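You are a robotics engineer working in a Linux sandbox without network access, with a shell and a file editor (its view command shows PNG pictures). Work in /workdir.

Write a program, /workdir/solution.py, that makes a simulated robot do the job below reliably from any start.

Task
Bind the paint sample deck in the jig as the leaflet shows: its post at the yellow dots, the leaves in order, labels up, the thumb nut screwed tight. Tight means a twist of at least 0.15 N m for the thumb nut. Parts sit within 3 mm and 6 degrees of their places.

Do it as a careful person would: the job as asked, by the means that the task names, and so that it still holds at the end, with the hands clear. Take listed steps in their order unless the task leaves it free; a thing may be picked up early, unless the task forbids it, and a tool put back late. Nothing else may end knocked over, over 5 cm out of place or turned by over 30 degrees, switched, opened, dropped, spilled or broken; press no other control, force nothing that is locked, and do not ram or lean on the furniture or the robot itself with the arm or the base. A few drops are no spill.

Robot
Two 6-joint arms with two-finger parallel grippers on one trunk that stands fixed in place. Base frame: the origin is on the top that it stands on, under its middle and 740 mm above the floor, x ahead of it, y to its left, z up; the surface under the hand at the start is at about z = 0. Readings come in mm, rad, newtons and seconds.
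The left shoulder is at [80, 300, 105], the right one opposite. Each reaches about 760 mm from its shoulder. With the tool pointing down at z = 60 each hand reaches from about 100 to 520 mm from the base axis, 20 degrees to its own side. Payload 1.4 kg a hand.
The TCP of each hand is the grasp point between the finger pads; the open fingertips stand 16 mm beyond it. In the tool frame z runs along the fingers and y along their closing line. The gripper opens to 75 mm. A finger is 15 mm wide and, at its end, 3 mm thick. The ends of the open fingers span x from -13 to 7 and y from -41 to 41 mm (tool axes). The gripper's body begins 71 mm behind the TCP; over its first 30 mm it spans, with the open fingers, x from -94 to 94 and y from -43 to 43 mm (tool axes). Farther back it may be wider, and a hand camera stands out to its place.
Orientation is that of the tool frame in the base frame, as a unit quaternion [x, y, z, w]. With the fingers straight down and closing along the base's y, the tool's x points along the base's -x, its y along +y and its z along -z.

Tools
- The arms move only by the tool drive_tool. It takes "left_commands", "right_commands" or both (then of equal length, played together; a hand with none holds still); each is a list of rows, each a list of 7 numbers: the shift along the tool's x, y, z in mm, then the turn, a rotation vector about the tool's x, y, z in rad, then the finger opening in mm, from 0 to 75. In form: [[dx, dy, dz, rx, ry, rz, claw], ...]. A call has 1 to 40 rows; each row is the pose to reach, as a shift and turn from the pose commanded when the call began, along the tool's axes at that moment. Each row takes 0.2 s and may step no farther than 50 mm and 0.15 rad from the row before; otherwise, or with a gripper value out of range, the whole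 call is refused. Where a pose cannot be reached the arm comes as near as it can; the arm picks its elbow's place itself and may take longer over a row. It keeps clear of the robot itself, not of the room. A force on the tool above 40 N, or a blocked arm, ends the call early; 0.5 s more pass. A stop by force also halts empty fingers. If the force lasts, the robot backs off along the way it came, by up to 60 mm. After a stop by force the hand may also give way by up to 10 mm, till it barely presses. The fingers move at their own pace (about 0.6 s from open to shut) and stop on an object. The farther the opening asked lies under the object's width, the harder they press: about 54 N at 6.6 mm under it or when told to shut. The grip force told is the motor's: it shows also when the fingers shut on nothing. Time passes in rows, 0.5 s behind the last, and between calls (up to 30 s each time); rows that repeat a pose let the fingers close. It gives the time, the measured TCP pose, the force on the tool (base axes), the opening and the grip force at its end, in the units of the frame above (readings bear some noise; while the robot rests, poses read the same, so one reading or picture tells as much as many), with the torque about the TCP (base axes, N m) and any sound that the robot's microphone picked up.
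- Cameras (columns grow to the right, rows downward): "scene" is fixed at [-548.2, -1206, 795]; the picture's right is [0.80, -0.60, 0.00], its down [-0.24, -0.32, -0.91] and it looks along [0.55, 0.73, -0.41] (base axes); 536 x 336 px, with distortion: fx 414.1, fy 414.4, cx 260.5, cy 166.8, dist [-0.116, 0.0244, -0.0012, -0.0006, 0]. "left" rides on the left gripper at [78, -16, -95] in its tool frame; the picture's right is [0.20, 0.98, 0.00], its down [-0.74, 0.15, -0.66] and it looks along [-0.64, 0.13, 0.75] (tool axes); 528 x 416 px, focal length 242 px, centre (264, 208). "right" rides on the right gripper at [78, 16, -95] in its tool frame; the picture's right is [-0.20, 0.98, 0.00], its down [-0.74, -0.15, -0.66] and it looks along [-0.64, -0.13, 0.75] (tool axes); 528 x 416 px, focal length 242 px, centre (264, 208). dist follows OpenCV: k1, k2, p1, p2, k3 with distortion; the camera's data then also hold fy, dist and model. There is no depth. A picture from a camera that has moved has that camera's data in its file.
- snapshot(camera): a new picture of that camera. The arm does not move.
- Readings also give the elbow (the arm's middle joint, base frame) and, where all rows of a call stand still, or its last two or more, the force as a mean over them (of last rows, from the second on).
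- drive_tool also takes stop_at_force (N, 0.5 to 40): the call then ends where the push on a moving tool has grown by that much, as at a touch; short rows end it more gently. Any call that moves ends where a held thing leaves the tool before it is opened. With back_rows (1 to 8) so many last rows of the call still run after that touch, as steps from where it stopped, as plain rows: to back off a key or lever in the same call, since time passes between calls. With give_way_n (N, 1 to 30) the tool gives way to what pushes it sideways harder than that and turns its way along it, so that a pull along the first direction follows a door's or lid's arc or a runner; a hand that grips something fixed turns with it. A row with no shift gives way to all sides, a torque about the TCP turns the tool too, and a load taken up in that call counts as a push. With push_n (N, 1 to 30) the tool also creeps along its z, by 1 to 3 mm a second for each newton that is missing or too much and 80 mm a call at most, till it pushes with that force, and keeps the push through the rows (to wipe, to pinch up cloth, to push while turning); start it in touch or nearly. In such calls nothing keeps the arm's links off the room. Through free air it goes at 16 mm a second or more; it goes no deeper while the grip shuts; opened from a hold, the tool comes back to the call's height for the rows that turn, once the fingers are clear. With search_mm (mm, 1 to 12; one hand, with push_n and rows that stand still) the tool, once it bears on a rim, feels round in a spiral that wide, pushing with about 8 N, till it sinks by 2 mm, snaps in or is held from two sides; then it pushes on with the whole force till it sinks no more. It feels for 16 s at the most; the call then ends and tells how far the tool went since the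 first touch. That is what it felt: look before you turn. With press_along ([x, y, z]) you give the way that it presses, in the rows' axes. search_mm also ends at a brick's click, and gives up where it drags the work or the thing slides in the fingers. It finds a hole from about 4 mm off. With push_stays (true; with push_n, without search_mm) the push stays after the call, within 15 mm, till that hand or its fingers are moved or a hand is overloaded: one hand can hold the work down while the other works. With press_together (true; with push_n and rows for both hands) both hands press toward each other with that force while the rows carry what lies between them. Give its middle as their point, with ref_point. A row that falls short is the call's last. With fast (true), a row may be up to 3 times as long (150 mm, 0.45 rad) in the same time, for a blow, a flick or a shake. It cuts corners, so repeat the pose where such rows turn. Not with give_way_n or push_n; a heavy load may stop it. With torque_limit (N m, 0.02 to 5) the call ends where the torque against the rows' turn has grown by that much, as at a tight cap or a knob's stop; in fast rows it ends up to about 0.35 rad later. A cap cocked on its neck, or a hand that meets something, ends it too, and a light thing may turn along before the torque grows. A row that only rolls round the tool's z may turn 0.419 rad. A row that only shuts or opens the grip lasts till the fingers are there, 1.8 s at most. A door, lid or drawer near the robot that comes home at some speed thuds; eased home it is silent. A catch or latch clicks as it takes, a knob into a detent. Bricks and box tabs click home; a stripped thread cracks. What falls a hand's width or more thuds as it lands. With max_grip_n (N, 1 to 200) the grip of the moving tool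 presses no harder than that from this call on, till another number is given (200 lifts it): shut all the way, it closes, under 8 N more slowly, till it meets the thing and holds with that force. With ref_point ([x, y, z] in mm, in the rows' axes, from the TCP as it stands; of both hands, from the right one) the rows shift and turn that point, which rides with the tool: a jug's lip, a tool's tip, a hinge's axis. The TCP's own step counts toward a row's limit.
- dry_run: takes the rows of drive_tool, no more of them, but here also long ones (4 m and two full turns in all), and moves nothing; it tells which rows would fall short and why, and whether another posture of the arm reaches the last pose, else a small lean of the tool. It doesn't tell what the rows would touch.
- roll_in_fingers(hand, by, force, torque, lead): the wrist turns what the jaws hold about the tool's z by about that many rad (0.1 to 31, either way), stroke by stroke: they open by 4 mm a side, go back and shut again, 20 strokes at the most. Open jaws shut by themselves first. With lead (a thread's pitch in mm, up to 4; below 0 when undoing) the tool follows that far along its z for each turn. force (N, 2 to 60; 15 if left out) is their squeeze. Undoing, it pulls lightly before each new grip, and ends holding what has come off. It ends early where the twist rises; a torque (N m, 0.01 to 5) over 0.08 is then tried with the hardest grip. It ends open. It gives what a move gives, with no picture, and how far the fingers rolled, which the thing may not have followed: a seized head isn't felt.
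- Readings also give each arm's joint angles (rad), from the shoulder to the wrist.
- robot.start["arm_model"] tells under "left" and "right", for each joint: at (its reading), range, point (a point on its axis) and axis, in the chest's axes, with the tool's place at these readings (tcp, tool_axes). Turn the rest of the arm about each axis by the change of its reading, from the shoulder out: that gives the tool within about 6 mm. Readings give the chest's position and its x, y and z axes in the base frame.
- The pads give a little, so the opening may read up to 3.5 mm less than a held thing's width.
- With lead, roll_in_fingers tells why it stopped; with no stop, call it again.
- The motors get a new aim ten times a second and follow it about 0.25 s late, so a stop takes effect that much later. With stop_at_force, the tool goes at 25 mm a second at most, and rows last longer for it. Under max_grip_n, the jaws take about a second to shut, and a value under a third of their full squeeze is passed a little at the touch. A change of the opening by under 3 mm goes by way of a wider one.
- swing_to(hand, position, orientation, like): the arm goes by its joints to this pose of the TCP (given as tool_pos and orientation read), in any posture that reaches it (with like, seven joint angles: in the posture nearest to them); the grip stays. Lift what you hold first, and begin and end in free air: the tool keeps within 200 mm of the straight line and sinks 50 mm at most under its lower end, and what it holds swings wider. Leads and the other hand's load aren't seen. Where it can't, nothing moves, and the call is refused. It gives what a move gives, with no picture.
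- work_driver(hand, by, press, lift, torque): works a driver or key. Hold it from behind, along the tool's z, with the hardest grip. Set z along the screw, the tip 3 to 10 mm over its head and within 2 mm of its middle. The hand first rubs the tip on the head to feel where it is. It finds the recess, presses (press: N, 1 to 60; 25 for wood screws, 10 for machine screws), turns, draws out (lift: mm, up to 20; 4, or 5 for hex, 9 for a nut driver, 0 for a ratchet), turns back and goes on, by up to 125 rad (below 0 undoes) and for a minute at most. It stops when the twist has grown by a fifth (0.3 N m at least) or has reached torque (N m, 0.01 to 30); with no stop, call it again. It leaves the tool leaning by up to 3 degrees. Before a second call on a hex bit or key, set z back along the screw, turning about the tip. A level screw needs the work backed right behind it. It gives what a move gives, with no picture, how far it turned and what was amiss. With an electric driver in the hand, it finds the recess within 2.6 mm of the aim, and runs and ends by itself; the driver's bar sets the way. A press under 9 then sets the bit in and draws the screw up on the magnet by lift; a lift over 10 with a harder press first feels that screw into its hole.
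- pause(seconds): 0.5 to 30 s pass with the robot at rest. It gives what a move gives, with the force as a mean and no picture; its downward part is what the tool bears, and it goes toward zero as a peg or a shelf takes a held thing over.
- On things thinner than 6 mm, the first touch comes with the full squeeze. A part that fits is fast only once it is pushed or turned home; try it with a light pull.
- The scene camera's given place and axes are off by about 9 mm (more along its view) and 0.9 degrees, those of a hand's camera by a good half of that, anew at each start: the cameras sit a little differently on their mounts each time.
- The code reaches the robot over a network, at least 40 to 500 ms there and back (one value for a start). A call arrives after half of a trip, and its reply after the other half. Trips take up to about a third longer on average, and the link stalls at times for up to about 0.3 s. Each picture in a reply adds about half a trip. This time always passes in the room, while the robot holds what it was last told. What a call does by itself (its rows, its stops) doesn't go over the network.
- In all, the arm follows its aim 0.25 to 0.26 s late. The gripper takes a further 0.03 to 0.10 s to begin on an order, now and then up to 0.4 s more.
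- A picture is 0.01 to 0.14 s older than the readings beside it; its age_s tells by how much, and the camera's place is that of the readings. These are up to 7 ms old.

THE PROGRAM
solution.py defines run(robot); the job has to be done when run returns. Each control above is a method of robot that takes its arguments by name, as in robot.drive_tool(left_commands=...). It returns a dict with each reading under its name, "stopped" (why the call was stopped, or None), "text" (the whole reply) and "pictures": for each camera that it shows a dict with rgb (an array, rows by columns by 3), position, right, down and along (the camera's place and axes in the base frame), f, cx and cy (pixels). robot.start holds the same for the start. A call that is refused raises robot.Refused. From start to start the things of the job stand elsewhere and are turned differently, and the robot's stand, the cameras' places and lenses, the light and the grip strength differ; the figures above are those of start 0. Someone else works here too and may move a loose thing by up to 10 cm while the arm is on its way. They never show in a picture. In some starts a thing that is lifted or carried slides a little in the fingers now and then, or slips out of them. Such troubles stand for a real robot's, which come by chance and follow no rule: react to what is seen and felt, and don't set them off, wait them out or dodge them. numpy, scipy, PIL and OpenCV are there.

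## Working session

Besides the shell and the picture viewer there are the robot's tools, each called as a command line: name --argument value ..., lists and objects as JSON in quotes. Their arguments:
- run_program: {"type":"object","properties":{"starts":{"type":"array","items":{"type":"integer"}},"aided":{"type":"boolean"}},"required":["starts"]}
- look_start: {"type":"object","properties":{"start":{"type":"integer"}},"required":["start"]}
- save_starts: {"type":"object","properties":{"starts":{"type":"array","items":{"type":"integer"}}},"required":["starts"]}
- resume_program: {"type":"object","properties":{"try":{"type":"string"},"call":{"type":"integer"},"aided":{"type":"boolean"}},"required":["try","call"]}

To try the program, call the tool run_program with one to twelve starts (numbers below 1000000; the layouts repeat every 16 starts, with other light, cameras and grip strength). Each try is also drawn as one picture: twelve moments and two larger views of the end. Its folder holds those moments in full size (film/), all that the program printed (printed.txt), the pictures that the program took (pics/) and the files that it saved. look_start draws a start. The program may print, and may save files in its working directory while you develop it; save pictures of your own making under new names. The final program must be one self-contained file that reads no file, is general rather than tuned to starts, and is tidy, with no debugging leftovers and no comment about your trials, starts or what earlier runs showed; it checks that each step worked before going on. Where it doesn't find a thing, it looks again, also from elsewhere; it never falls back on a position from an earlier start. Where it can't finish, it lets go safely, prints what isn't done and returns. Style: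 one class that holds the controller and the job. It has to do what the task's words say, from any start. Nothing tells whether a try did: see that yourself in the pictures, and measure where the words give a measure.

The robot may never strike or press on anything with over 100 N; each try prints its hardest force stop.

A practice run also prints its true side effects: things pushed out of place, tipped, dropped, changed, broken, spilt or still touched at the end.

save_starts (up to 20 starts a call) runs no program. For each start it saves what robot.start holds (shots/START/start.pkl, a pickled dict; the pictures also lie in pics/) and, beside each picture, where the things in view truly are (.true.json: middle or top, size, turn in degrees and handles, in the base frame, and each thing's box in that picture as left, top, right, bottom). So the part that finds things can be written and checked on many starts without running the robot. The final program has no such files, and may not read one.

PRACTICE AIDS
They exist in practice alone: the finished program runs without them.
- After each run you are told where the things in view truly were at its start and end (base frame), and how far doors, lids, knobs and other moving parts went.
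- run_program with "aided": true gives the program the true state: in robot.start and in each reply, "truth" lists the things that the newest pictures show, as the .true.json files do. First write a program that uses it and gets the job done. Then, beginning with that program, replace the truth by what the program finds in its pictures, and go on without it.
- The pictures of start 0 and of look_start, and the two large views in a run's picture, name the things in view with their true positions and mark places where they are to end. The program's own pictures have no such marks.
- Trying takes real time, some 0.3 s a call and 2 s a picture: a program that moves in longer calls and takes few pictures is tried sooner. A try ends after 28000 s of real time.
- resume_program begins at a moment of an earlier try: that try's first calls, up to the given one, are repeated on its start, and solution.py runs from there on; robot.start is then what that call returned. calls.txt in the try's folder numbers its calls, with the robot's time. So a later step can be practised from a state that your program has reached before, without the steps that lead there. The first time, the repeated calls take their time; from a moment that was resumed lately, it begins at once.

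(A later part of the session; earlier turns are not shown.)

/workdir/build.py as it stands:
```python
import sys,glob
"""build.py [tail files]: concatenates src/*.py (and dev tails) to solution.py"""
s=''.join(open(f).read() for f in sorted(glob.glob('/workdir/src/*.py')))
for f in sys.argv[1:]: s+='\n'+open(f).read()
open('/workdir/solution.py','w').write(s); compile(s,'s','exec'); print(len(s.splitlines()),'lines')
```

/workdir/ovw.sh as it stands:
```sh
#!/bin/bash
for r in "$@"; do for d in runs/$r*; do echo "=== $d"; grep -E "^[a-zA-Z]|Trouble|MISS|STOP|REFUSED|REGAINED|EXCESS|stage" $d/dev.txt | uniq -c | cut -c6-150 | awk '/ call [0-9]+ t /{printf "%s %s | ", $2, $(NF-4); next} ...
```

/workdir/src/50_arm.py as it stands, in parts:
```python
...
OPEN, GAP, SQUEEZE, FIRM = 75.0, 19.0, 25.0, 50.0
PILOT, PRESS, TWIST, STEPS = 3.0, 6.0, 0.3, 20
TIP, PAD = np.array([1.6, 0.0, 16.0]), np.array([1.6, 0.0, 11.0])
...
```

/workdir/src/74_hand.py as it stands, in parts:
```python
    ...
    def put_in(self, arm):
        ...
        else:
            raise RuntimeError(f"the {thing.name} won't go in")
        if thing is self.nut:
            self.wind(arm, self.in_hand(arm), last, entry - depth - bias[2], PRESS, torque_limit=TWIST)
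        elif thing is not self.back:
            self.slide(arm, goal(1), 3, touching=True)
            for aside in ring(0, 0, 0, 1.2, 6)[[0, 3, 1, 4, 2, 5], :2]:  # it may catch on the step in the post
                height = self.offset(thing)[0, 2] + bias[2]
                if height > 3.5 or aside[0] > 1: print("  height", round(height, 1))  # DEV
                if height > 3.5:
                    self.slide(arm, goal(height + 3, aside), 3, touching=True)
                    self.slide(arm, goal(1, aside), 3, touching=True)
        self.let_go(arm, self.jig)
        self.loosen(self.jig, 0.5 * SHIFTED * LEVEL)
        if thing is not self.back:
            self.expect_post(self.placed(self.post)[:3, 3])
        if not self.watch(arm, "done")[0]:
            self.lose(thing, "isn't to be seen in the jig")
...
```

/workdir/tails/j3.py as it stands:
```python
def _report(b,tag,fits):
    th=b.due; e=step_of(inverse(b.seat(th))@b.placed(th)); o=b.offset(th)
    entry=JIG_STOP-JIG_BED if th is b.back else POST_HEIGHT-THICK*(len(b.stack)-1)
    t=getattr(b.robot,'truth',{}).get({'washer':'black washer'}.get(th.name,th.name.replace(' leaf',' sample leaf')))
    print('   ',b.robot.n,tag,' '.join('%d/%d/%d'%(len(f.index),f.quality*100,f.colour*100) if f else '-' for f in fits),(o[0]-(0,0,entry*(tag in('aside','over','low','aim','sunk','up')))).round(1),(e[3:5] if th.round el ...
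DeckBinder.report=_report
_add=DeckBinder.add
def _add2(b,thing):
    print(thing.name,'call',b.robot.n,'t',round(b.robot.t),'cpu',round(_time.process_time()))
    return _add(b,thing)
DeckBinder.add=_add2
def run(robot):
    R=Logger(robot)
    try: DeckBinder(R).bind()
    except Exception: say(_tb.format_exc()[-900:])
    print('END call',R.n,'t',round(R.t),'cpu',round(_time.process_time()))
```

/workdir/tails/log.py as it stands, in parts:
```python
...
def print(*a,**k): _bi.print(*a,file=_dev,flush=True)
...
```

```bash
cd /workdir && cat runs/02[236]*/dev.txt | grep -E "  plan|  grip|slipped|didn't" | python3 -c "
import sys,re
rows=[]
for l in sys.stdin:
    m=[[float(x) for x in s.split()] for s in re.findall(r'\[([^\]]*)\]',l)]
    if 'plan' in l: p=m
    elif 'grip' in l: rows.append([p[0][2],p[1][2] if len(p)>1 else -5,m[0][2],m[1][2],float(l.split(']')[1].split()[0]),''])
    else: rows[-1][-1]=l.strip()[13:]
print(len(rows))
for r in rows:
    if r[2]<-2.2 or r[3]<-1.5 or r[-1]: print(r)
"
```

```text
167
[22.86, -5, -0.4, -0.3, 45.1, 'green leaf slipped out of the fingers.']
[3.43, 20.0, -1.1, -0.2, 4.9, 'purple leaf slipped out of the fingers.']
[23.77, -4.0, -0.2, 0.3, 20.9, "thumb nut didn't come between the fingers."]
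[13.31, -5.0, -2.1, -2.4, 45.1, '']
[11.26, -5.0, -4.0, -4.1, 45.1, '']
[4.09, -5.0, -3.8, -3.7, 45.1, '']
[4.1, -5.0, -4.3, -3.9, 45.1, '']
[4.09, -5.0, -3.5, -3.3, 45.1, '']
[4.88, -5.0, -4.1, -4.3, 45.1, '']
[11.25, -4.0, -2.9, -1.8, 20.0, "thumb nut didn't come between the fingers."]
[21.49, -5.0, 0.7, 0.7, 45.2, 'purple leaf slipped out of the fingers.']
[18.83, -5.0, -2.4, -2.9, 45.0, '']
[21.3, -5.0, -6.9, -4.8, 45.0, '']
[5.45, -5.0, -4.8, -5.3, 45.0, '']
[21.24, -5.0, 0.3, 0.2, 45.2, 'front cover slipped out of the fingers.']
[7.57, -5.0, -4.3, -3.8, 45.0, '']
[17.19, -11.0, -3.3, -2.2, 23.9, "back cover didn't come between the fingers."]
[21.34, -5.0, -1.3, -1.7, 45.0, '']
[21.39, -5.0, -2.8, -3.7, 45.0, '']
[31.41, 20.0, 0.4, -1.6, 5.1, '']
[9.92, -5.0, -2.3, -2.5, 45.0, '']
[8.51, -5.0, -3.9, -3.9, 45.0, '']
[28.53, -11.0, -2.6, -2.2, 24.8, '']
[21.52, -5.0, -0.1, 2.2, 45.4, 'teal leaf slipped out of the fingers.']
[10.49, -9.0, -3.6, -1.6, 23.2, '']
[7.92, -5.0, -4.8, -3.8, 45.0, 'back cover slipped out of the fingers.']
[8.71, -5.0, -3.7, -1.7, 45.0, '']
[53.82, -5.0, -1.6, -2.9, 45.0, '']
[54.14, -5.0, -1.5, -2.7, 45.0, '']
```

```bash
cd /workdir && sed -i 's/3.0, 6.0, 0.3, 20$/3.0, 6.0, 0.3, 30/' src/50_arm.py && python3 build.py tails/log.py tails/j3.py && grep -n "STEPS =" solution.py
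```

```text
1459 lines
439:PILOT, PRESS, TWIST, STEPS = 3.0, 6.0, 0.3, 30
```

run_program --starts '[335,330,322,323,334,333]' --aided true

```text
start 335: the program ran to its end; ended at 786 s after 569 calls; force stops 0; side effects: none; picture: runs/027_start335/film.png
truly, at the start (base frame, mm): binding jig middle [280.0, 50.0, 31.0], turned -90.0 degrees; back cover middle [109.0, -143.0, 23.0], turned 131.0 degrees; purple sample leaf middle [281.0, 307.0, 20.0], turned -94.0 degrees; blue sample leaf middle [335.0, -213.0, 20.0], turned -180.0 degrees; teal sample leaf middle [290.0, 443.0, 20.0], turned -94.0 degrees; green sample leaf middle [273.0, 172.0, 20.0], turned -94.0 degrees; yellow sample leaf middle [471.0, -213.0, 20.0], turned -180.0 degrees; orange sample leaf middle [286.0, 375.0, 20.0], turned -94.0 degrees; red sample leaf middle [277.0, 239.0, 20.0], turned -94.0 degrees; front cover middle [267.0, -213.0, 20.0], turned -180.0 degrees; thumb nut middle [156.0, -284.0, 10.0], turned -141.0 degrees; cover board middle [335.0, -213.0, 12.0], turned -180.0 degrees; leaf board middle [281.0, 307.0, 9.0], turned -94.0 degrees; blue printed t-shirt middle [365.0, -437.0, 37.0], its own corners (two of the hem, then the upper outer ends) [[285.0, -445.0, 6.0], [358.0, -429.0, 5.0], [411.0, -537.0, 5.0], [309.0, -367.0, 5.0]], the middle of its top edge [457.0, -461.0, 6.0], 20% lying open; sample deck leaflet middle [506.0, 159.0, 133.0], turned -87.0 degrees; shirt tub middle [370.0, -450.0, 45.0], turned -90.0 degrees
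truly, at the end (base frame, mm): binding jig middle [280.0, 50.0, 31.0], turned -90.0 degrees; back cover middle [280.0, 50.0, 45.0], turned -90.0 degrees; purple sample leaf middle [280.0, 50.0, 31.0], turned -90.0 degrees; blue sample leaf middle [279.0, 50.0, 34.0], turned -90.0 degrees; teal sample leaf middle [279.0, 50.0, 37.0], turned -90.0 degrees; green sample leaf middle [280.0, 50.0, 40.0], turned -90.0 degrees; yellow sample leaf middle [279.0, 50.0, 43.0], turned -90.0 degrees; orange sample leaf middle [280.0, 50.0, 46.0], turned -90.0 degrees; red sample leaf middle [279.0, 50.0, 49.0], turned -90.0 degrees; front cover middle [279.0, 50.0, 52.0], turned -90.0 degrees; black washer middle [336.0, 49.0, 55.0], turned 160.0 degrees; thumb nut middle [337.0, 50.0, 63.0], turned 138.0 degrees; leaf board middle [281.0, 307.0, 9.0], turned -94.0 degrees; cover board middle [336.0, -214.0, 12.0], turned -180.0 degrees; blue printed t-shirt middle [365.0, -437.0, 37.0], its own corners (two of the hem, then the upper outer ends) [[285.0, -445.0, 6.0], [358.0, -429.0, 5.0], [411.0, -537.0, 5.0], [309.0, -367.0, 5.0]], the middle of its top edge [457.0, -461.0, 6.0], 20% lying open; shirt tub middle [370.0, -450.0, 45.0], turned -90.0 degrees
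truly, parts that move: yellow gift box back wall turns from 90 (shut) to 0 (open) degrees: -0 at the start, -0 to -0 on the way, -0 at the end; yellow gift box left back ear turns from 90 (shut) to 0 (open) degrees: 0 at the start, 0 to 0 on the way, 0 at the end; yellow gift box lid turns from 90 (shut) to 0 (open) degrees: -0 at the start, -0 to -0 on the way, -0 at the end

start 330: the program ran to its end; ended at 831 s after 561 calls; force stops 0; side effects: none; picture: runs/027_start330/film.png
truly, at the start (base frame, mm): binding jig middle [330.0, 50.0, 31.0], turned -90.0 degrees; back cover middle [453.0, -213.0, 38.0], turned 180.0 degrees; purple sample leaf middle [339.0, 311.0, 20.0], turned -96.0 degrees; blue sample leaf middle [385.0, -213.0, 20.0], turned 180.0 degrees; teal sample leaf middle [353.0, 446.0, 20.0], turned -96.0 degrees; green sample leaf middle [325.0, 175.0, 20.0], turned -96.0 degrees; yellow sample leaf middle [521.0, -213.0, 20.0], turned 180.0 degrees; orange sample leaf middle [346.0, 378.0, 20.0], turned -96.0 degrees; red sample leaf middle [332.0, 243.0, 20.0], turned -96.0 degrees; front cover middle [317.0, -213.0, 20.0], turned 180.0 degrees; thumb nut middle [220.0, -308.0, 8.0], turned -68.0 degrees; leaf board middle [339.0, 311.0, 9.0], turned -96.0 degrees; cover board middle [385.0, -213.0, 12.0], turned 180.0 degrees; blue printed t-shirt middle [415.0, -437.0, 37.0], its own corners (two of the hem, then the upper outer ends) [[335.0, -445.0, 6.0], [408.0, -429.0, 5.0], [461.0, -537.0, 5.0], [359.0, -367.0, 5.0]], the middle of its top edge [507.0, -461.0, 6.0], 20% lying open; shirt tub middle [420.0, -450.0, 45.0], turned -90.0 degrees; sample deck leaflet middle [570.0, 129.0, 133.0], turned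 -94.0 degrees
truly, at the end (base frame, mm): binding jig middle [330.0, 50.0, 31.0], turned -90.0 degrees; back cover middle [330.0, 50.0, 45.0], turned -91.0 degrees; purple sample leaf middle [330.0, 50.0, 31.0], turned -90.0 degrees; blue sample leaf middle [329.0, 50.0, 34.0], turned -90.0 degrees; teal sample leaf middle [329.0, 50.0, 37.0], turned -90.0 degrees; green sample leaf middle [329.0, 50.0, 40.0], turned -90.0 degrees; yellow sample leaf middle [329.0, 50.0, 43.0], turned -90.0 degrees; orange sample leaf middle [329.0, 50.0, 46.0], turned -90.0 degrees; red sample leaf middle [329.0, 50.0, 49.0], turned -90.0 degrees; front cover middle [329.0, 49.0, 52.0], turned -90.0 degrees; black washer middle [386.0, 49.0, 55.0], turned -179.0 degrees; thumb nut middle [387.0, 49.0, 63.0], turned 20.0 degrees; leaf board middle [339.0, 311.0, 9.0], turned -96.0 degrees; cover board middle [385.0, -213.0, 12.0], turned -180.0 degrees; blue printed t-shirt middle [415.0, -437.0, 37.0], its own corners (two of the hem, then the upper outer ends) [[335.0, -445.0, 6.0], [408.0, -429.0, 5.0], [461.0, -537.0, 5.0], [359.0, -367.0, 5.0]], the middle of its top edge [507.0, -461.0, 6.0], 20% lying open; shirt tub middle [420.0, -450.0, 45.0], turned -90.0 degrees

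start 322: the program ran to its end; ended at 660 s after 466 calls; force stops 0; side effects: none; picture: runs/027_start322/film.png
truly, at the start (base frame, mm): binding jig middle [330.0, 50.0, 31.0], turned -90.0 degrees; back cover middle [152.0, -250.0, 20.0], turned -8.0 degrees; purple sample leaf middle [331.0, 312.0, 20.0], turned -94.0 degrees; blue sample leaf middle [385.0, -213.0, 20.0], turned -180.0 degrees; teal sample leaf middle [341.0, 448.0, 20.0], turned -94.0 degrees; green sample leaf middle [321.0, 176.0, 20.0], turned -94.0 degrees; yellow sample leaf middle [521.0, -213.0, 20.0], turned -180.0 degrees; orange sample leaf middle [336.0, 380.0, 20.0], turned -94.0 degrees; red sample leaf middle [326.0, 244.0, 20.0], turned -94.0 degrees; front cover middle [317.0, -213.0, 20.0], turned -180.0 degrees; leaf board middle [331.0, 312.0, 9.0], turned -94.0 degrees; cover board middle [385.0, -213.0, 12.0], turned -180.0 degrees; blue printed t-shirt middle [415.0, -437.0, 37.0], its own corners (two of the hem, then the upper outer ends) [[335.0, -445.0, 6.0], [408.0, -429.0, 5.0], [461.0, -537.0, 5.0], [359.0, -367.0, 5.0]], the middle of its top edge [507.0, -461.0, 6.0], 20% lying open; shirt tub middle [420.0, -450.0, 45.0], turned -90.0 degrees; sample deck leaflet middle [566.0, 160.0, 133.0], turned -94.0 degrees; yellow gift box lid flap middle [556.0, 420.0, -188.0], turned to 0.0 degrees (shut 90.0, open 0.0)
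truly, at the end (base frame, mm): binding jig middle [330.0, 50.0, 31.0], turned -90.0 degrees; back cover middle [329.0, 50.0, 45.0], turned -91.0 degrees; purple sample leaf middle [330.0, 50.0, 31.0], turned -90.0 degrees; blue sample leaf middle [330.0, 50.0, 34.0], turned -91.0 degrees; teal sample leaf middle [329.0, 50.0, 37.0], turned -91.0 degrees; green sample leaf middle [330.0, 50.0, 40.0], turned -90.0 degrees; yellow sample leaf middle [330.0, 50.0, 43.0], turned -90.0 degrees; orange sample leaf middle [329.0, 50.0, 46.0], turned -90.0 degrees; red sample leaf middle [330.0, 50.0, 49.0], turned -90.0 degrees; front cover middle [330.0, 50.0, 52.0], turned -90.0 degrees; black washer middle [386.0, 49.0, 55.0], turned -147.0 degrees; thumb nut middle [386.0, 49.0, 63.0], turned -80.0 degrees; leaf board middle [331.0, 312.0, 9.0], turned -94.0 degrees; cover board middle [385.0, -213.0, 12.0], turned -180.0 degrees; blue printed t-shirt middle [415.0, -437.0, 37.0], its own corners (two of the hem, then the upper outer ends) [[335.0, -445.0, 6.0], [408.0, -429.0, 5.0], [461.0, -537.0, 5.0], [359.0, -367.0, 5.0]], the middle of its top edge [507.0, -461.0, 6.0], 20% lying open; shirt tub middle [420.0, -450.0, 45.0], turned -90.0 degrees
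truly, parts that move: yellow gift box lid flap turns from 90 (shut) to 0 (open) degrees: 0 at the start, 0 to 0 on the way, 0 at the end

start 323: the program ran to its end; ended at 736 s after 568 calls; force stops 0; side effects: none; picture: runs/027_start323/film.png
truly, at the start (base frame, mm): binding jig middle [330.0, 50.0, 31.0], turned -90.0 degrees; back cover middle [600.0, -210.0, 20.0], turned -7.0 degrees; purple sample leaf middle [272.0, 307.0, 20.0], turned -78.0 degrees; blue sample leaf middle [385.0, -213.0, 20.0], turned -180.0 degrees; teal sample leaf middle [244.0, 440.0, 20.0], turned -78.0 degrees; green sample leaf middle [301.0, 174.0, 20.0], turned -78.0 degrees; yellow sample leaf middle [521.0, -213.0, 20.0], turned -180.0 degrees; orange sample leaf middle [258.0, 374.0, 20.0], turned -78.0 degrees; red sample leaf middle [287.0, 241.0, 20.0], turned -78.0 degrees; front cover middle [317.0, -213.0, 20.0], turned -180.0 degrees; thumb nut middle [226.0, -261.0, 15.0], turned -45.0 degrees; cover board middle [385.0, -213.0, 12.0], turned -180.0 degrees; blue printed t-shirt middle [415.0, -437.0, 37.0], its own corners (two of the hem, then the upper outer ends) [[335.0, -445.0, 6.0], [408.0, -429.0, 5.0], [461.0, -537.0, 5.0], [359.0, -367.0, 5.0]], the middle of its top edge [507.0, -461.0, 6.0], 20% lying open; leaf board middle [272.0, 307.0, 9.0], turned -78.0 degrees; shirt tub middle [420.0, -450.0, 45.0], turned -90.0 degrees; sample deck leaflet middle [564.0, 135.0, 133.0], turned -92.0 degrees
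truly, at the end (base frame, mm): binding jig middle [330.0, 50.0, 31.0], turned -90.0 degrees; back cover middle [330.0, 50.0, 45.0], turned -91.0 degrees; purple sample leaf middle [330.0, 50.0, 31.0], turned -90.0 degrees; blue sample leaf middle [330.0, 50.0, 34.0], turned -90.0 degrees; teal sample leaf middle [331.0, 50.0, 37.0], turned -90.0 degrees; green sample leaf middle [329.0, 50.0, 40.0], turned -90.0 degrees; yellow sample leaf middle [330.0, 50.0, 43.0], turned -90.0 degrees; orange sample leaf middle [330.0, 50.0, 46.0], turned -90.0 degrees; red sample leaf middle [330.0, 50.0, 49.0], turned -90.0 degrees; front cover middle [330.0, 50.0, 52.0], turned -90.0 degrees; black washer middle [386.0, 49.0, 55.0], turned 159.0 degrees; thumb nut middle [387.0, 50.0, 63.0], turned 29.0 degrees; leaf board middle [272.0, 307.0, 9.0], turned -78.0 degrees; cover board middle [385.0, -213.0, 12.0], turned -180.0 degrees; blue printed t-shirt middle [415.0, -437.0, 37.0], its own corners (two of the hem, then the upper outer ends) [[335.0, -445.0, 6.0], [408.0, -429.0, 5.0], [461.0, -537.0, 5.0], [359.0, -367.0, 5.0]], the middle of its top edge [507.0, -461.0, 6.0], 20% lying open; shirt tub middle [420.0, -450.0, 45.0], turned -90.0 degrees

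start 334: the program ran to its end; ended at 859 s after 597 calls; force stops 0; side effects: none; picture: runs/027_start334/film.png
truly, at the start (base frame, mm): binding jig middle [330.0, 50.0, 31.0], turned -90.0 degrees; back cover middle [208.0, -261.0, 27.0], turned -16.0 degrees; purple sample leaf middle [329.0, 298.0, 20.0], turned -92.0 degrees; blue sample leaf middle [385.0, -213.0, 20.0], turned 180.0 degrees; teal sample leaf middle [333.0, 434.0, 20.0], turned -92.0 degrees; green sample leaf middle [324.0, 162.0, 20.0], turned -92.0 degrees; yellow sample leaf middle [521.0, -213.0, 20.0], turned 180.0 degrees; orange sample leaf middle [331.0, 366.0, 20.0], turned -92.0 degrees; red sample leaf middle [327.0, 230.0, 20.0], turned -92.0 degrees; front cover middle [317.0, -213.0, 20.0], turned 180.0 degrees; thumb nut middle [263.0, -236.0, 15.0], turned 174.0 degrees; leaf board middle [329.0, 298.0, 9.0], turned -92.0 degrees; cover board middle [385.0, -213.0, 12.0], turned 180.0 degrees; blue printed t-shirt middle [415.0, -437.0, 37.0], its own corners (two of the hem, then the upper outer ends) [[335.0, -445.0, 6.0], [408.0, -429.0, 5.0], [461.0, -537.0, 5.0], [359.0, -367.0, 5.0]], the middle of its top edge [507.0, -461.0, 6.0], 20% lying open; shirt tub middle [420.0, -450.0, 45.0], turned -90.0 degrees; sample deck leaflet middle [560.0, 183.0, 133.0], turned -90.0 degrees
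truly, at the end (base frame, mm): binding jig middle [330.0, 50.0, 31.0], turned -90.0 degrees; back cover middle [330.0, 50.0, 45.0], turned -91.0 degrees; purple sample leaf middle [329.0, 50.0, 31.0], turned -90.0 degrees; blue sample leaf middle [329.0, 50.0, 34.0], turned -90.0 degrees; teal sample leaf middle [329.0, 50.0, 37.0], turned -90.0 degrees; green sample leaf middle [329.0, 50.0, 40.0], turned -90.0 degrees; yellow sample leaf middle [329.0, 50.0, 43.0], turned -91.0 degrees; orange sample leaf middle [329.0, 50.0, 46.0], turned -91.0 degrees; red sample leaf middle [329.0, 50.0, 49.0], turned -91.0 degrees; front cover middle [329.0, 50.0, 52.0], turned -90.0 degrees; thumb nut middle [387.0, 49.0, 63.0], turned 143.0 degrees; leaf board middle [329.0, 298.0, 9.0], turned -92.0 degrees; cover board middle [385.0, -213.0, 12.0], turned -180.0 degrees; blue printed t-shirt middle [415.0, -437.0, 37.0], its own corners (two of the hem, then the upper outer ends) [[335.0, -445.0, 6.0], [408.0, -429.0, 5.0], [461.0, -537.0, 5.0], [359.0, -367.0, 5.0]], the middle of its top edge [507.0, -461.0, 6.0], 20% lying open; shirt tub middle [420.0, -450.0, 45.0], turned -90.0 degrees; sample deck leaflet middle [560.0, 183.0, 133.0], turned -90.0 degrees
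truly, parts that move: yellow gift box front wall turns from 90 (shut) to 0 (open) degrees: -0 at the start, -0 to -0 on the way, -0 at the end; yellow gift box back wall turns from 90 (shut) to 0 (open) degrees: -0 at the start, -0 to -0 on the way, -0 at the end; yellow gift box lid turns from 90 (shut) to 0 (open) degrees: -0 at the start, -0 to -0 on the way, -0 at the end; yellow gift box left back ear turns from 90 (shut) to 0 (open) degrees: 0 at the start, 0 to 0 on the way, 0 at the end

start 333: the program ran to its end; ended at 815 s after 488 calls; force stops 0; side effects: none; picture: runs/027_start333/film.png
truly, at the start (base frame, mm): binding jig middle [330.0, 50.0, 31.0], turned -90.0 degrees; back cover middle [453.0, -213.0, 38.0], turned 180.0 degrees; purple sample leaf middle [313.0, 295.0, 20.0], turned -91.0 degrees; blue sample leaf middle [385.0, -213.0, 20.0], turned 180.0 degrees; teal sample leaf middle [314.0, 431.0, 20.0], turned -91.0 degrees; green sample leaf middle [311.0, 159.0, 20.0], turned -91.0 degrees; yellow sample leaf middle [521.0, -213.0, 20.0], turned 180.0 degrees; orange sample leaf middle [314.0, 363.0, 20.0], turned -91.0 degrees; red sample leaf middle [312.0, 227.0, 20.0], turned -91.0 degrees; front cover middle [317.0, -213.0, 20.0], turned 180.0 degrees; thumb nut middle [220.0, -265.0, 15.0], turned 68.0 degrees; cover board middle [385.0, -213.0, 12.0], turned 180.0 degrees; leaf board middle [313.0, 295.0, 9.0], turned -91.0 degrees; blue printed t-shirt middle [415.0, -437.0, 37.0], its own corners (two of the hem, then the upper outer ends) [[335.0, -445.0, 6.0], [408.0, -429.0, 5.0], [461.0, -537.0, 5.0], [359.0, -367.0, 5.0]], the middle of its top edge [507.0, -461.0, 6.0], 20% lying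 open; shirt tub middle [420.0, -450.0, 45.0], turned -90.0 degrees; sample deck leaflet middle [559.0, 137.0, 133.0], turned -86.0 degrees
truly, at the end (base frame, mm): binding jig middle [330.0, 50.0, 31.0], turned -90.0 degrees; back cover middle [330.0, 50.0, 45.0], turned -90.0 degrees; purple sample leaf middle [329.0, 50.0, 31.0], turned -90.0 degrees; blue sample leaf middle [329.0, 50.0, 34.0], turned -90.0 degrees; teal sample leaf middle [329.0, 50.0, 37.0], turned -90.0 degrees; green sample leaf middle [329.0, 50.0, 40.0], turned -90.0 degrees; yellow sample leaf middle [329.0, 50.0, 43.0], turned -90.0 degrees; orange sample leaf middle [329.0, 50.0, 46.0], turned -90.0 degrees; red sample leaf middle [329.0, 50.0, 49.0], turned -90.0 degrees; front cover middle [329.0, 50.0, 52.0], turned -90.0 degrees; thumb nut middle [387.0, 50.0, 63.0], turned 142.0 degrees; leaf board middle [313.0, 295.0, 9.0], turned -91.0 degrees; cover board middle [385.0, -213.0, 12.0], turned -180.0 degrees; blue printed t-shirt middle [415.0, -437.0, 37.0], its own corners (two of the hem, then the upper outer ends) [[335.0, -445.0, 6.0], [408.0, -429.0, 5.0], [461.0, -537.0, 5.0], [359.0, -367.0, 5.0]], the middle of its top edge [507.0, -461.0, 6.0], 20% lying open; shirt tub middle [420.0, -450.0, 45.0], turned -90.0 degrees; folded blue t-shirt middle [201.0, -447.0, -151.0], turned -89.0 degrees
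```

```bash
cd /workdir; ./ovw.sh 027 | cut -c1-200; grep -h "height" runs/027*/dev.txt | awk '{printf "%s ",$2}'
```

```text
=== runs/027_start322
back 0 | purple 38 | blue 73 | teal 109 | green 149 | yellow 188 | orange 214 | red 243 | front 273 | washer 299 | thumb 323 |  1   #453 STOP drive_tool stopped in row 17 (left hand): the torque grew 
 1 The deck is bound and the thumb nut is tight.
END 466 | 
=== runs/027_start323
back 0 | purple 55 | blue 89 | teal 119 | green 155 | yellow 191 | orange 229 | red 258 | front 280 | washer 312 | thumb 341 |  1   MISS [ 0.55  2.96 -2.5 ]
 1   MISS [ 0.47  2.48 -2.08]
 1   MISS [ 0.46  2.43 -2.04]
 1   MISS [ 0.3   1.52 -1.22]
 1 Trouble: the thumb nut won't go in.
 1   #556 STOP drive_tool stopped in row 17 (left hand): the torque grew by the amount asked; the commanded pose is now the measured one
 1 The deck is bound and the thumb nut is tight.
END 568 | 
=== runs/027_start330
back 0 |  2   MISS [0. 0. 0.]
purple 74 | blue 112 | teal 139 | green 175 | yellow 212 |  1   MISS [-1.87  0.2   1.31]
 1   MISS [-1.26  0.13  0.88]
orange 284 | red 309 | front 335 | washer 370 |  1   MISS [ 0.54  0.5  -0.6 ]
thumb 414 |  1   #550 STOP drive_tool stopped in row 15 (left hand): the torque grew by the amount asked; the commanded pose is now the measured one
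 1 The deck is bound and the thumb nut is tight.
END 561 | 
=== runs/027_start333
back 0 | purple 34 | blue 68 | teal 105 | green 143 | yellow 169 | orange 208 | red 244 | front 269 |  1   MISS [-0.95  0.13  0.71]
washer 325 | thumb 354 |  1   #477 STOP drive_tool stopped in row 17 (left hand): the torque grew by the amount asked; the commanded pose is now the measured one
 1 The deck is bound and the thumb nut is tight.
END 488 | 
=== runs/027_start334
back 0 |  2   MISS [0. 0. 0.]
purple 73 | blue 108 | teal 137 | green 172 | yellow 209 |  1   stage [191.54 -25.2   14.56] -60.26835136119731
orange 254 | red 337 | front 372 | washer 398 | thumb 441 |  1   MISS [ 0.18  0.58 -0.55]
 1   #583 STOP drive_tool stopped in row 6 (left hand): the torque grew by the amount asked; the commanded pose is now the measured one
 1 The deck is bound and the thumb nut is tight.
END 597 | 
=== runs/027_start335
back 0 |  1 Trouble: the back cover didn't come between the fingers.
 1   stage [259.51 -60.14  16.72] 179.48852337715508
purple 80 | blue 115 | teal 152 | green 183 | yellow 211 | orange 249 | red 275 | front 300 | washer 340 |  1   MISS [-0.6  -0.56  0.78]
thumb 386 |  1   stage [268.14 -44.21  23.56] 152.44205517145005
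 1   MISS [-0.11  0.64 -0.64]
 1   MISS [-0.12  0.67 -0.67]
 1   MISS [-0.18  1.05 -1.03]
 1   #558 STOP drive_tool stopped in row 11 (left hand): the torque grew by the amount asked; the commanded pose is now the measured one
 1 The deck is bound and the thumb nut is tight.
END 569 | 
4.9 4.9 4.6 4.1 5.1 5.3 6.0 5.5 6.3 5.6 5.8 5.8 4.6 4.3 3.7 3.7 3.8 4.1 6.1 5.2 5.9 6.0 5.5 5.9 3.7 2.5 2.6 3.4 3.1 5.3 4.3 4.5 4.8 4.7 4.9 3.6 5.0 4.7 4.6 4.5 4.5 5.0 4.5 4.1 4.4 4.1 4.3 3.9 4.2 3.8 4.6 8.0 8.6 4.0 2.4 2.8 2.9 3.3 5.3 5.2 4.8 4.4 5.2 5.0 2.9 5.8 5.0 5.2 5.3 5.1 5.8 4.8 4.4 4.4 4.6 4.4 4.3 3.3 2.8 2.9 2.4 4.2 3.9 4.2 4.4 4.6 3.6 5.8 5.6 5.2 5.4 5.8 5.8 5.6 4.7 5.5 5.6 5.6 5.1 6.3 6.3 5.8 5.8 6.3 6.8 3.9 6.9 6.9 7.2 6.7 7.1 7.1 6.8 4.7 4.7 4.7 4.6 4.7 3.0 3.5 4.7 2.0 5.9 4.9 4.7 4.5 5.4 5.0 3.1 5.8 5.7 5.4 4.9 5.4 5.4 4.6 4.6 5.0 4.5 4.8 4.5 0.2 5.9 7.2 5.7 6.8 5.5 5.4 4.5 4.4 4.2 4.0 3.9 4.4 6.3 5.9 5.6 5.7 5.6 5.7 2.5 5.2 5.5 5.3 6.0 5.2 5.0 5.2 4.6 4.7 4.5 5.1 5.4 5.6 5.6 5.6 5.3 5.8 5.3 3.1 3.3 8.2 6.9 7.0 7.5 6.6 7.1 3.4 2.9 5.8 5.5 5.4 5.4 5.6 5.5 5.3 5.4 5.4 5.4 5.4 5.6 
```

```bash
cd /workdir && sed -i 's/if height > 3.5 or aside\[0\] > 1: print/if height > 7.8: print/; s/if height > 3.5:/if height > 7.8:/' src/74_hand.py && awk '/^thumb/,/tighten/' runs/027_start323/dev.txt | cut -c1-130 | grep -v " up "; awk '/^thumb/,/tighten/' runs/027_start335/dev.txt | cut -c1-130 | grep -vE " up |dry"
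```

```text
thumb nut call 341 t 399 cpu 25
  plan right -41 15 [ 228.59 -264.31   19.89] 2 [ -1.  -1. -11.] 19.0
    352 lifted 43/100/84 - - [-163.6 -311.3  -20.5] [-1.3  0.7] [224.0, -261.0, 41.0] -45.0
  grip [ 0.2 -0.1 -0.2  0.4  0.1  0. ] 24.8 in hand [ 1.   0.  -0.6  0.4 -0.2 -0. ] 1.0
    354 aside 43/86/90 250/86/95 30/76/100 [ 0.1 -2.2 23.7] [ 0.1 -0.5] [388.0, 47.0, 95.0] 81.0
    356 over 43/81/80 253/84/96 - [ 1.5 -0.2  6.9] [-0.2 -0.8] [389.0, 49.0, 78.0] 82.0
    365 aim 43/83/84 258/85/97 12/75/100 [-1.3 -1.3  4.1] [-0.8 -0.7] [386.0, 48.0, 76.0] 82.0
        miss [0.8 1.1]
    367 aim 43/83/83 260/88/97 11/72/100 [-2.  -2.1  4. ] [-1.  -0.8] [386.0, 47.0, 76.0] 82.0
        miss [0.2 0.2]
    369 sunk 43/90/80 261/88/97 - [-1.9 -2.5  0.3] [-1.8 -1.5] [386.0, 47.0, 72.0] 82.0
  FELT [ 0.14  0.79 -0.67]
    380 aim 43/88/80 254/82/96 16/81/100 [ 1.1 -0.2  5.4] [-1.4 -1.7] [389.0, 50.0, 77.0] 81.0
        miss [0.8 0.1]
    387 aim 43/86/79 254/85/96 16/87/100 [ 0.6 -0.5  5.1] [-1.6 -1.8] [388.0, 49.0, 76.0] 81.0
        miss [ 0.3 -0.2]
    389 sunk 43/83/73 254/85/98 12/91/100 [ 1.  -0.2  2.1] [-1.8 -1.9] [389.0, 50.0, 73.0] 81.0
  MISS [ 0.55  2.96 -2.5 ]
    400 aim 43/83/78 256/84/94 24/70/100 [ 1.1 -1.1  9.2] [-0.9 -1.8] [389.0, 49.0, 81.0] 82.0
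        miss [0.6 0.7]
    409 aim 43/83/80 260/82/95 16/87/100 [ 0.6 -1.7  6.1] [-2.2 -2.7] [388.0, 48.0, 77.0] 82.0
        miss [0.2 0.2]
    411 sunk 43/86/76 263/84/95 - [ 0.2 -2.4  1.7] [-3. -3.] [388.0, 48.0, 73.0] 82.0
  MISS [ 0.47  2.48 -2.08]
    422 aim 43/83/81 263/84/96 - [-1.9 -2.6  6.2] [-3.1 -2.6] [386.0, 48.0, 78.0] 82.0
        miss [-0.5 -0.6]
    424 sunk 43/90/79 262/85/97 - [-1.3 -2.2  1.6] [-3.8 -3. ] [386.0, 48.0, 73.0] 82.0
  MISS [ 0.46  2.43 -2.04]
    435 aim 43/83/78 261/83/96 14/71/100 [ 0.3 -3.   7.2] [-2.2 -2.9] [388.0, 47.0, 78.0] 81.0
        miss [0.1 0.2]
    437 sunk 43/93/80 263/85/97 - [-0.6 -4.2  0.8] [-3.5 -3.6] [387.0, 47.0, 72.0] 81.0
  MISS [ 0.3   1.52 -1.22]
Trouble: the thumb nut won't go in.
   at 439
    441 aside 43/88/86 249/84/95 31/77/100 [-0.2 -0.  21.1] [ 0.  -0.6] [388.0, 50.0, 92.0] 82.0
    443 over 43/83/79 252/86/96 24/79/100 [ 0.5 -0.9  9.1] [ 0.3 -0.4] [388.0, 49.0, 80.0] 82.0
    452 aim 43/83/82 259/87/97 13/76/100 [-2.3 -2.6  5.9] [-0.9 -0.7] [385.0, 48.0, 77.0] 82.0
        miss [-0.2 -0.3]
    454 sunk 43/86/80 262/87/96 - [-2.7 -3.3  0.4] [-1.7 -1.2] [385.0, 47.0, 72.0] 82.0
  FELT [ 0.16  0.97 -0.8 ]
    465 aim 43/83/80 253/86/96 22/77/100 [ 0.6 -0.6  8.2] [-1.2 -1.2] [388.0, 50.0, 79.0] 81.0
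        miss [ 0.1 -0.2]
    467 sunk 43/95/81 252/84/97 - [ 0.  -1.6 -1.4] [-2.2 -1.5] [388.0, 50.0, 69.0] 81.0
    471 done 68/97/90 143/89/68 - [-0.8  0.6  7.1] [-0.6 -0.5] [387.0, 49.0, 69.0] -21.0
  tighten left 110.0 -110.0 0
thumb nut call 386 t 478 cpu 33
  plan right 17 70 [ 151.14 -285.07   15.47] 39 [-1. -5. -8.] 19.0
    399 lifted 45/86/99 - - [-177.  -335.3  -23.7] [ 20.1 -28.6] [157.0, -284.0, 36.0] -145.0
  grip [ 7.1 -0.8 -5.5 -0.3  0.5 -0.1] 25.1 in hand [ 6.8 -0.1 -5.  -0.4 -2.2  0.1] 0.87
  stage [268.14 -44.21  23.56] 152.44205517145005
  plan right 70 10 [259.88 -41.72  16.7 ] 0 [ -1.   0. -11.] 19.0
    415 lifted 42/100/94 152/86/92 - [-68.9 -98.5 -29.9] [-0.3 -0.2] [268.0, -48.0, 33.0] 155.0
  grip [ 2.5  1.1 -0.4 -0.1  0.4 -0.1] 24.9 in hand [ 1.  -0.1  0.3  0.  -0.1 -0.1] 1.0
    417 aside 42/100/92 304/86/94 30/80/100 [ 1.4 -3.1 18.5] [-1.1 -0.2] [338.0, 48.0, 90.0] -167.0
    419 over 43/93/85 302/82/93 - [ 0.6 -1.1  5.6] [-0.6  0. ] [337.0, 50.0, 77.0] -167.0
    423 aim 43/95/83 292/84/95 - [-2.1 -2.9  3. ] [-1.2  0.2] [335.0, 48.0, 74.0] -167.0
        miss [-0.1 -0.3]
    425 sunk 43/95/88 292/83/92 - [-2.1 -3.2  0.1] [-1.5  0.1] [335.0, 48.0, 71.0] -167.0
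  FELT [-0.09  0.53 -0.53]
    431 aim 43/95/85 303/84/93 10/90/100 [ 0.3 -0.2  4. ] [-0.5  0. ] [337.0, 51.0, 75.0] -167.0
        miss [-0.1 -0.1]
    433 sunk 43/95/89 299/84/95 - [ 0.4 -0.2  0.2] [-1.1 -0.2] [337.0, 51.0, 71.0] -167.0
  MISS [-0.11  0.64 -0.64]
    444 aim 43/95/82 294/80/94 - [-0.5 -1.2  2.6] [-0.2 -0.2] [336.0, 50.0, 74.0] -167.0
        miss [-1.4 -1.6]
    449 aim 43/95/90 300/84/94 - [1.4 0.8 4. ] [ 0.8 -0.3] [338.0, 52.0, 75.0] -166.0
        miss [0.4 0.4]
    451 sunk 43/97/93 300/83/93 - [1.3 0.5 0.3] [ 0.  -0.3] [338.0, 52.0, 71.0] -166.0
  MISS [-0.12  0.67 -0.67]
    458 aim 43/93/80 299/84/92 11/81/100 [-0.9 -0.3  3.9] [0.1 0. ] [336.0, 51.0, 75.0] -166.0
        miss [-0.1 -0. ]
    460 sunk 43/95/82 299/85/91 - [-1.1 -0.9  0.6] [-0.5  0. ] [336.0, 51.0, 71.0] -166.0
  MISS [-0.18  1.05 -1.03]
    467 aim 43/93/92 294/84/93 - [ 1.2 -1.5  4.4] [ 0.2 -0.7] [338.0, 50.0, 75.0] -167.0
        miss [0.4 0.3]
    469 sunk 43/97/91 294/86/98 - [ 0.8 -2.2 -1.7] [-0.8 -0.7] [338.0, 50.0, 69.0] -168.0
    474 done 69/92/92 128/89/91 - [-0.1  0.4  6.4] [0.4 0. ] [337.0, 50.0, 69.0] 48.0
  tighten left 110.0 -110.0 0
```

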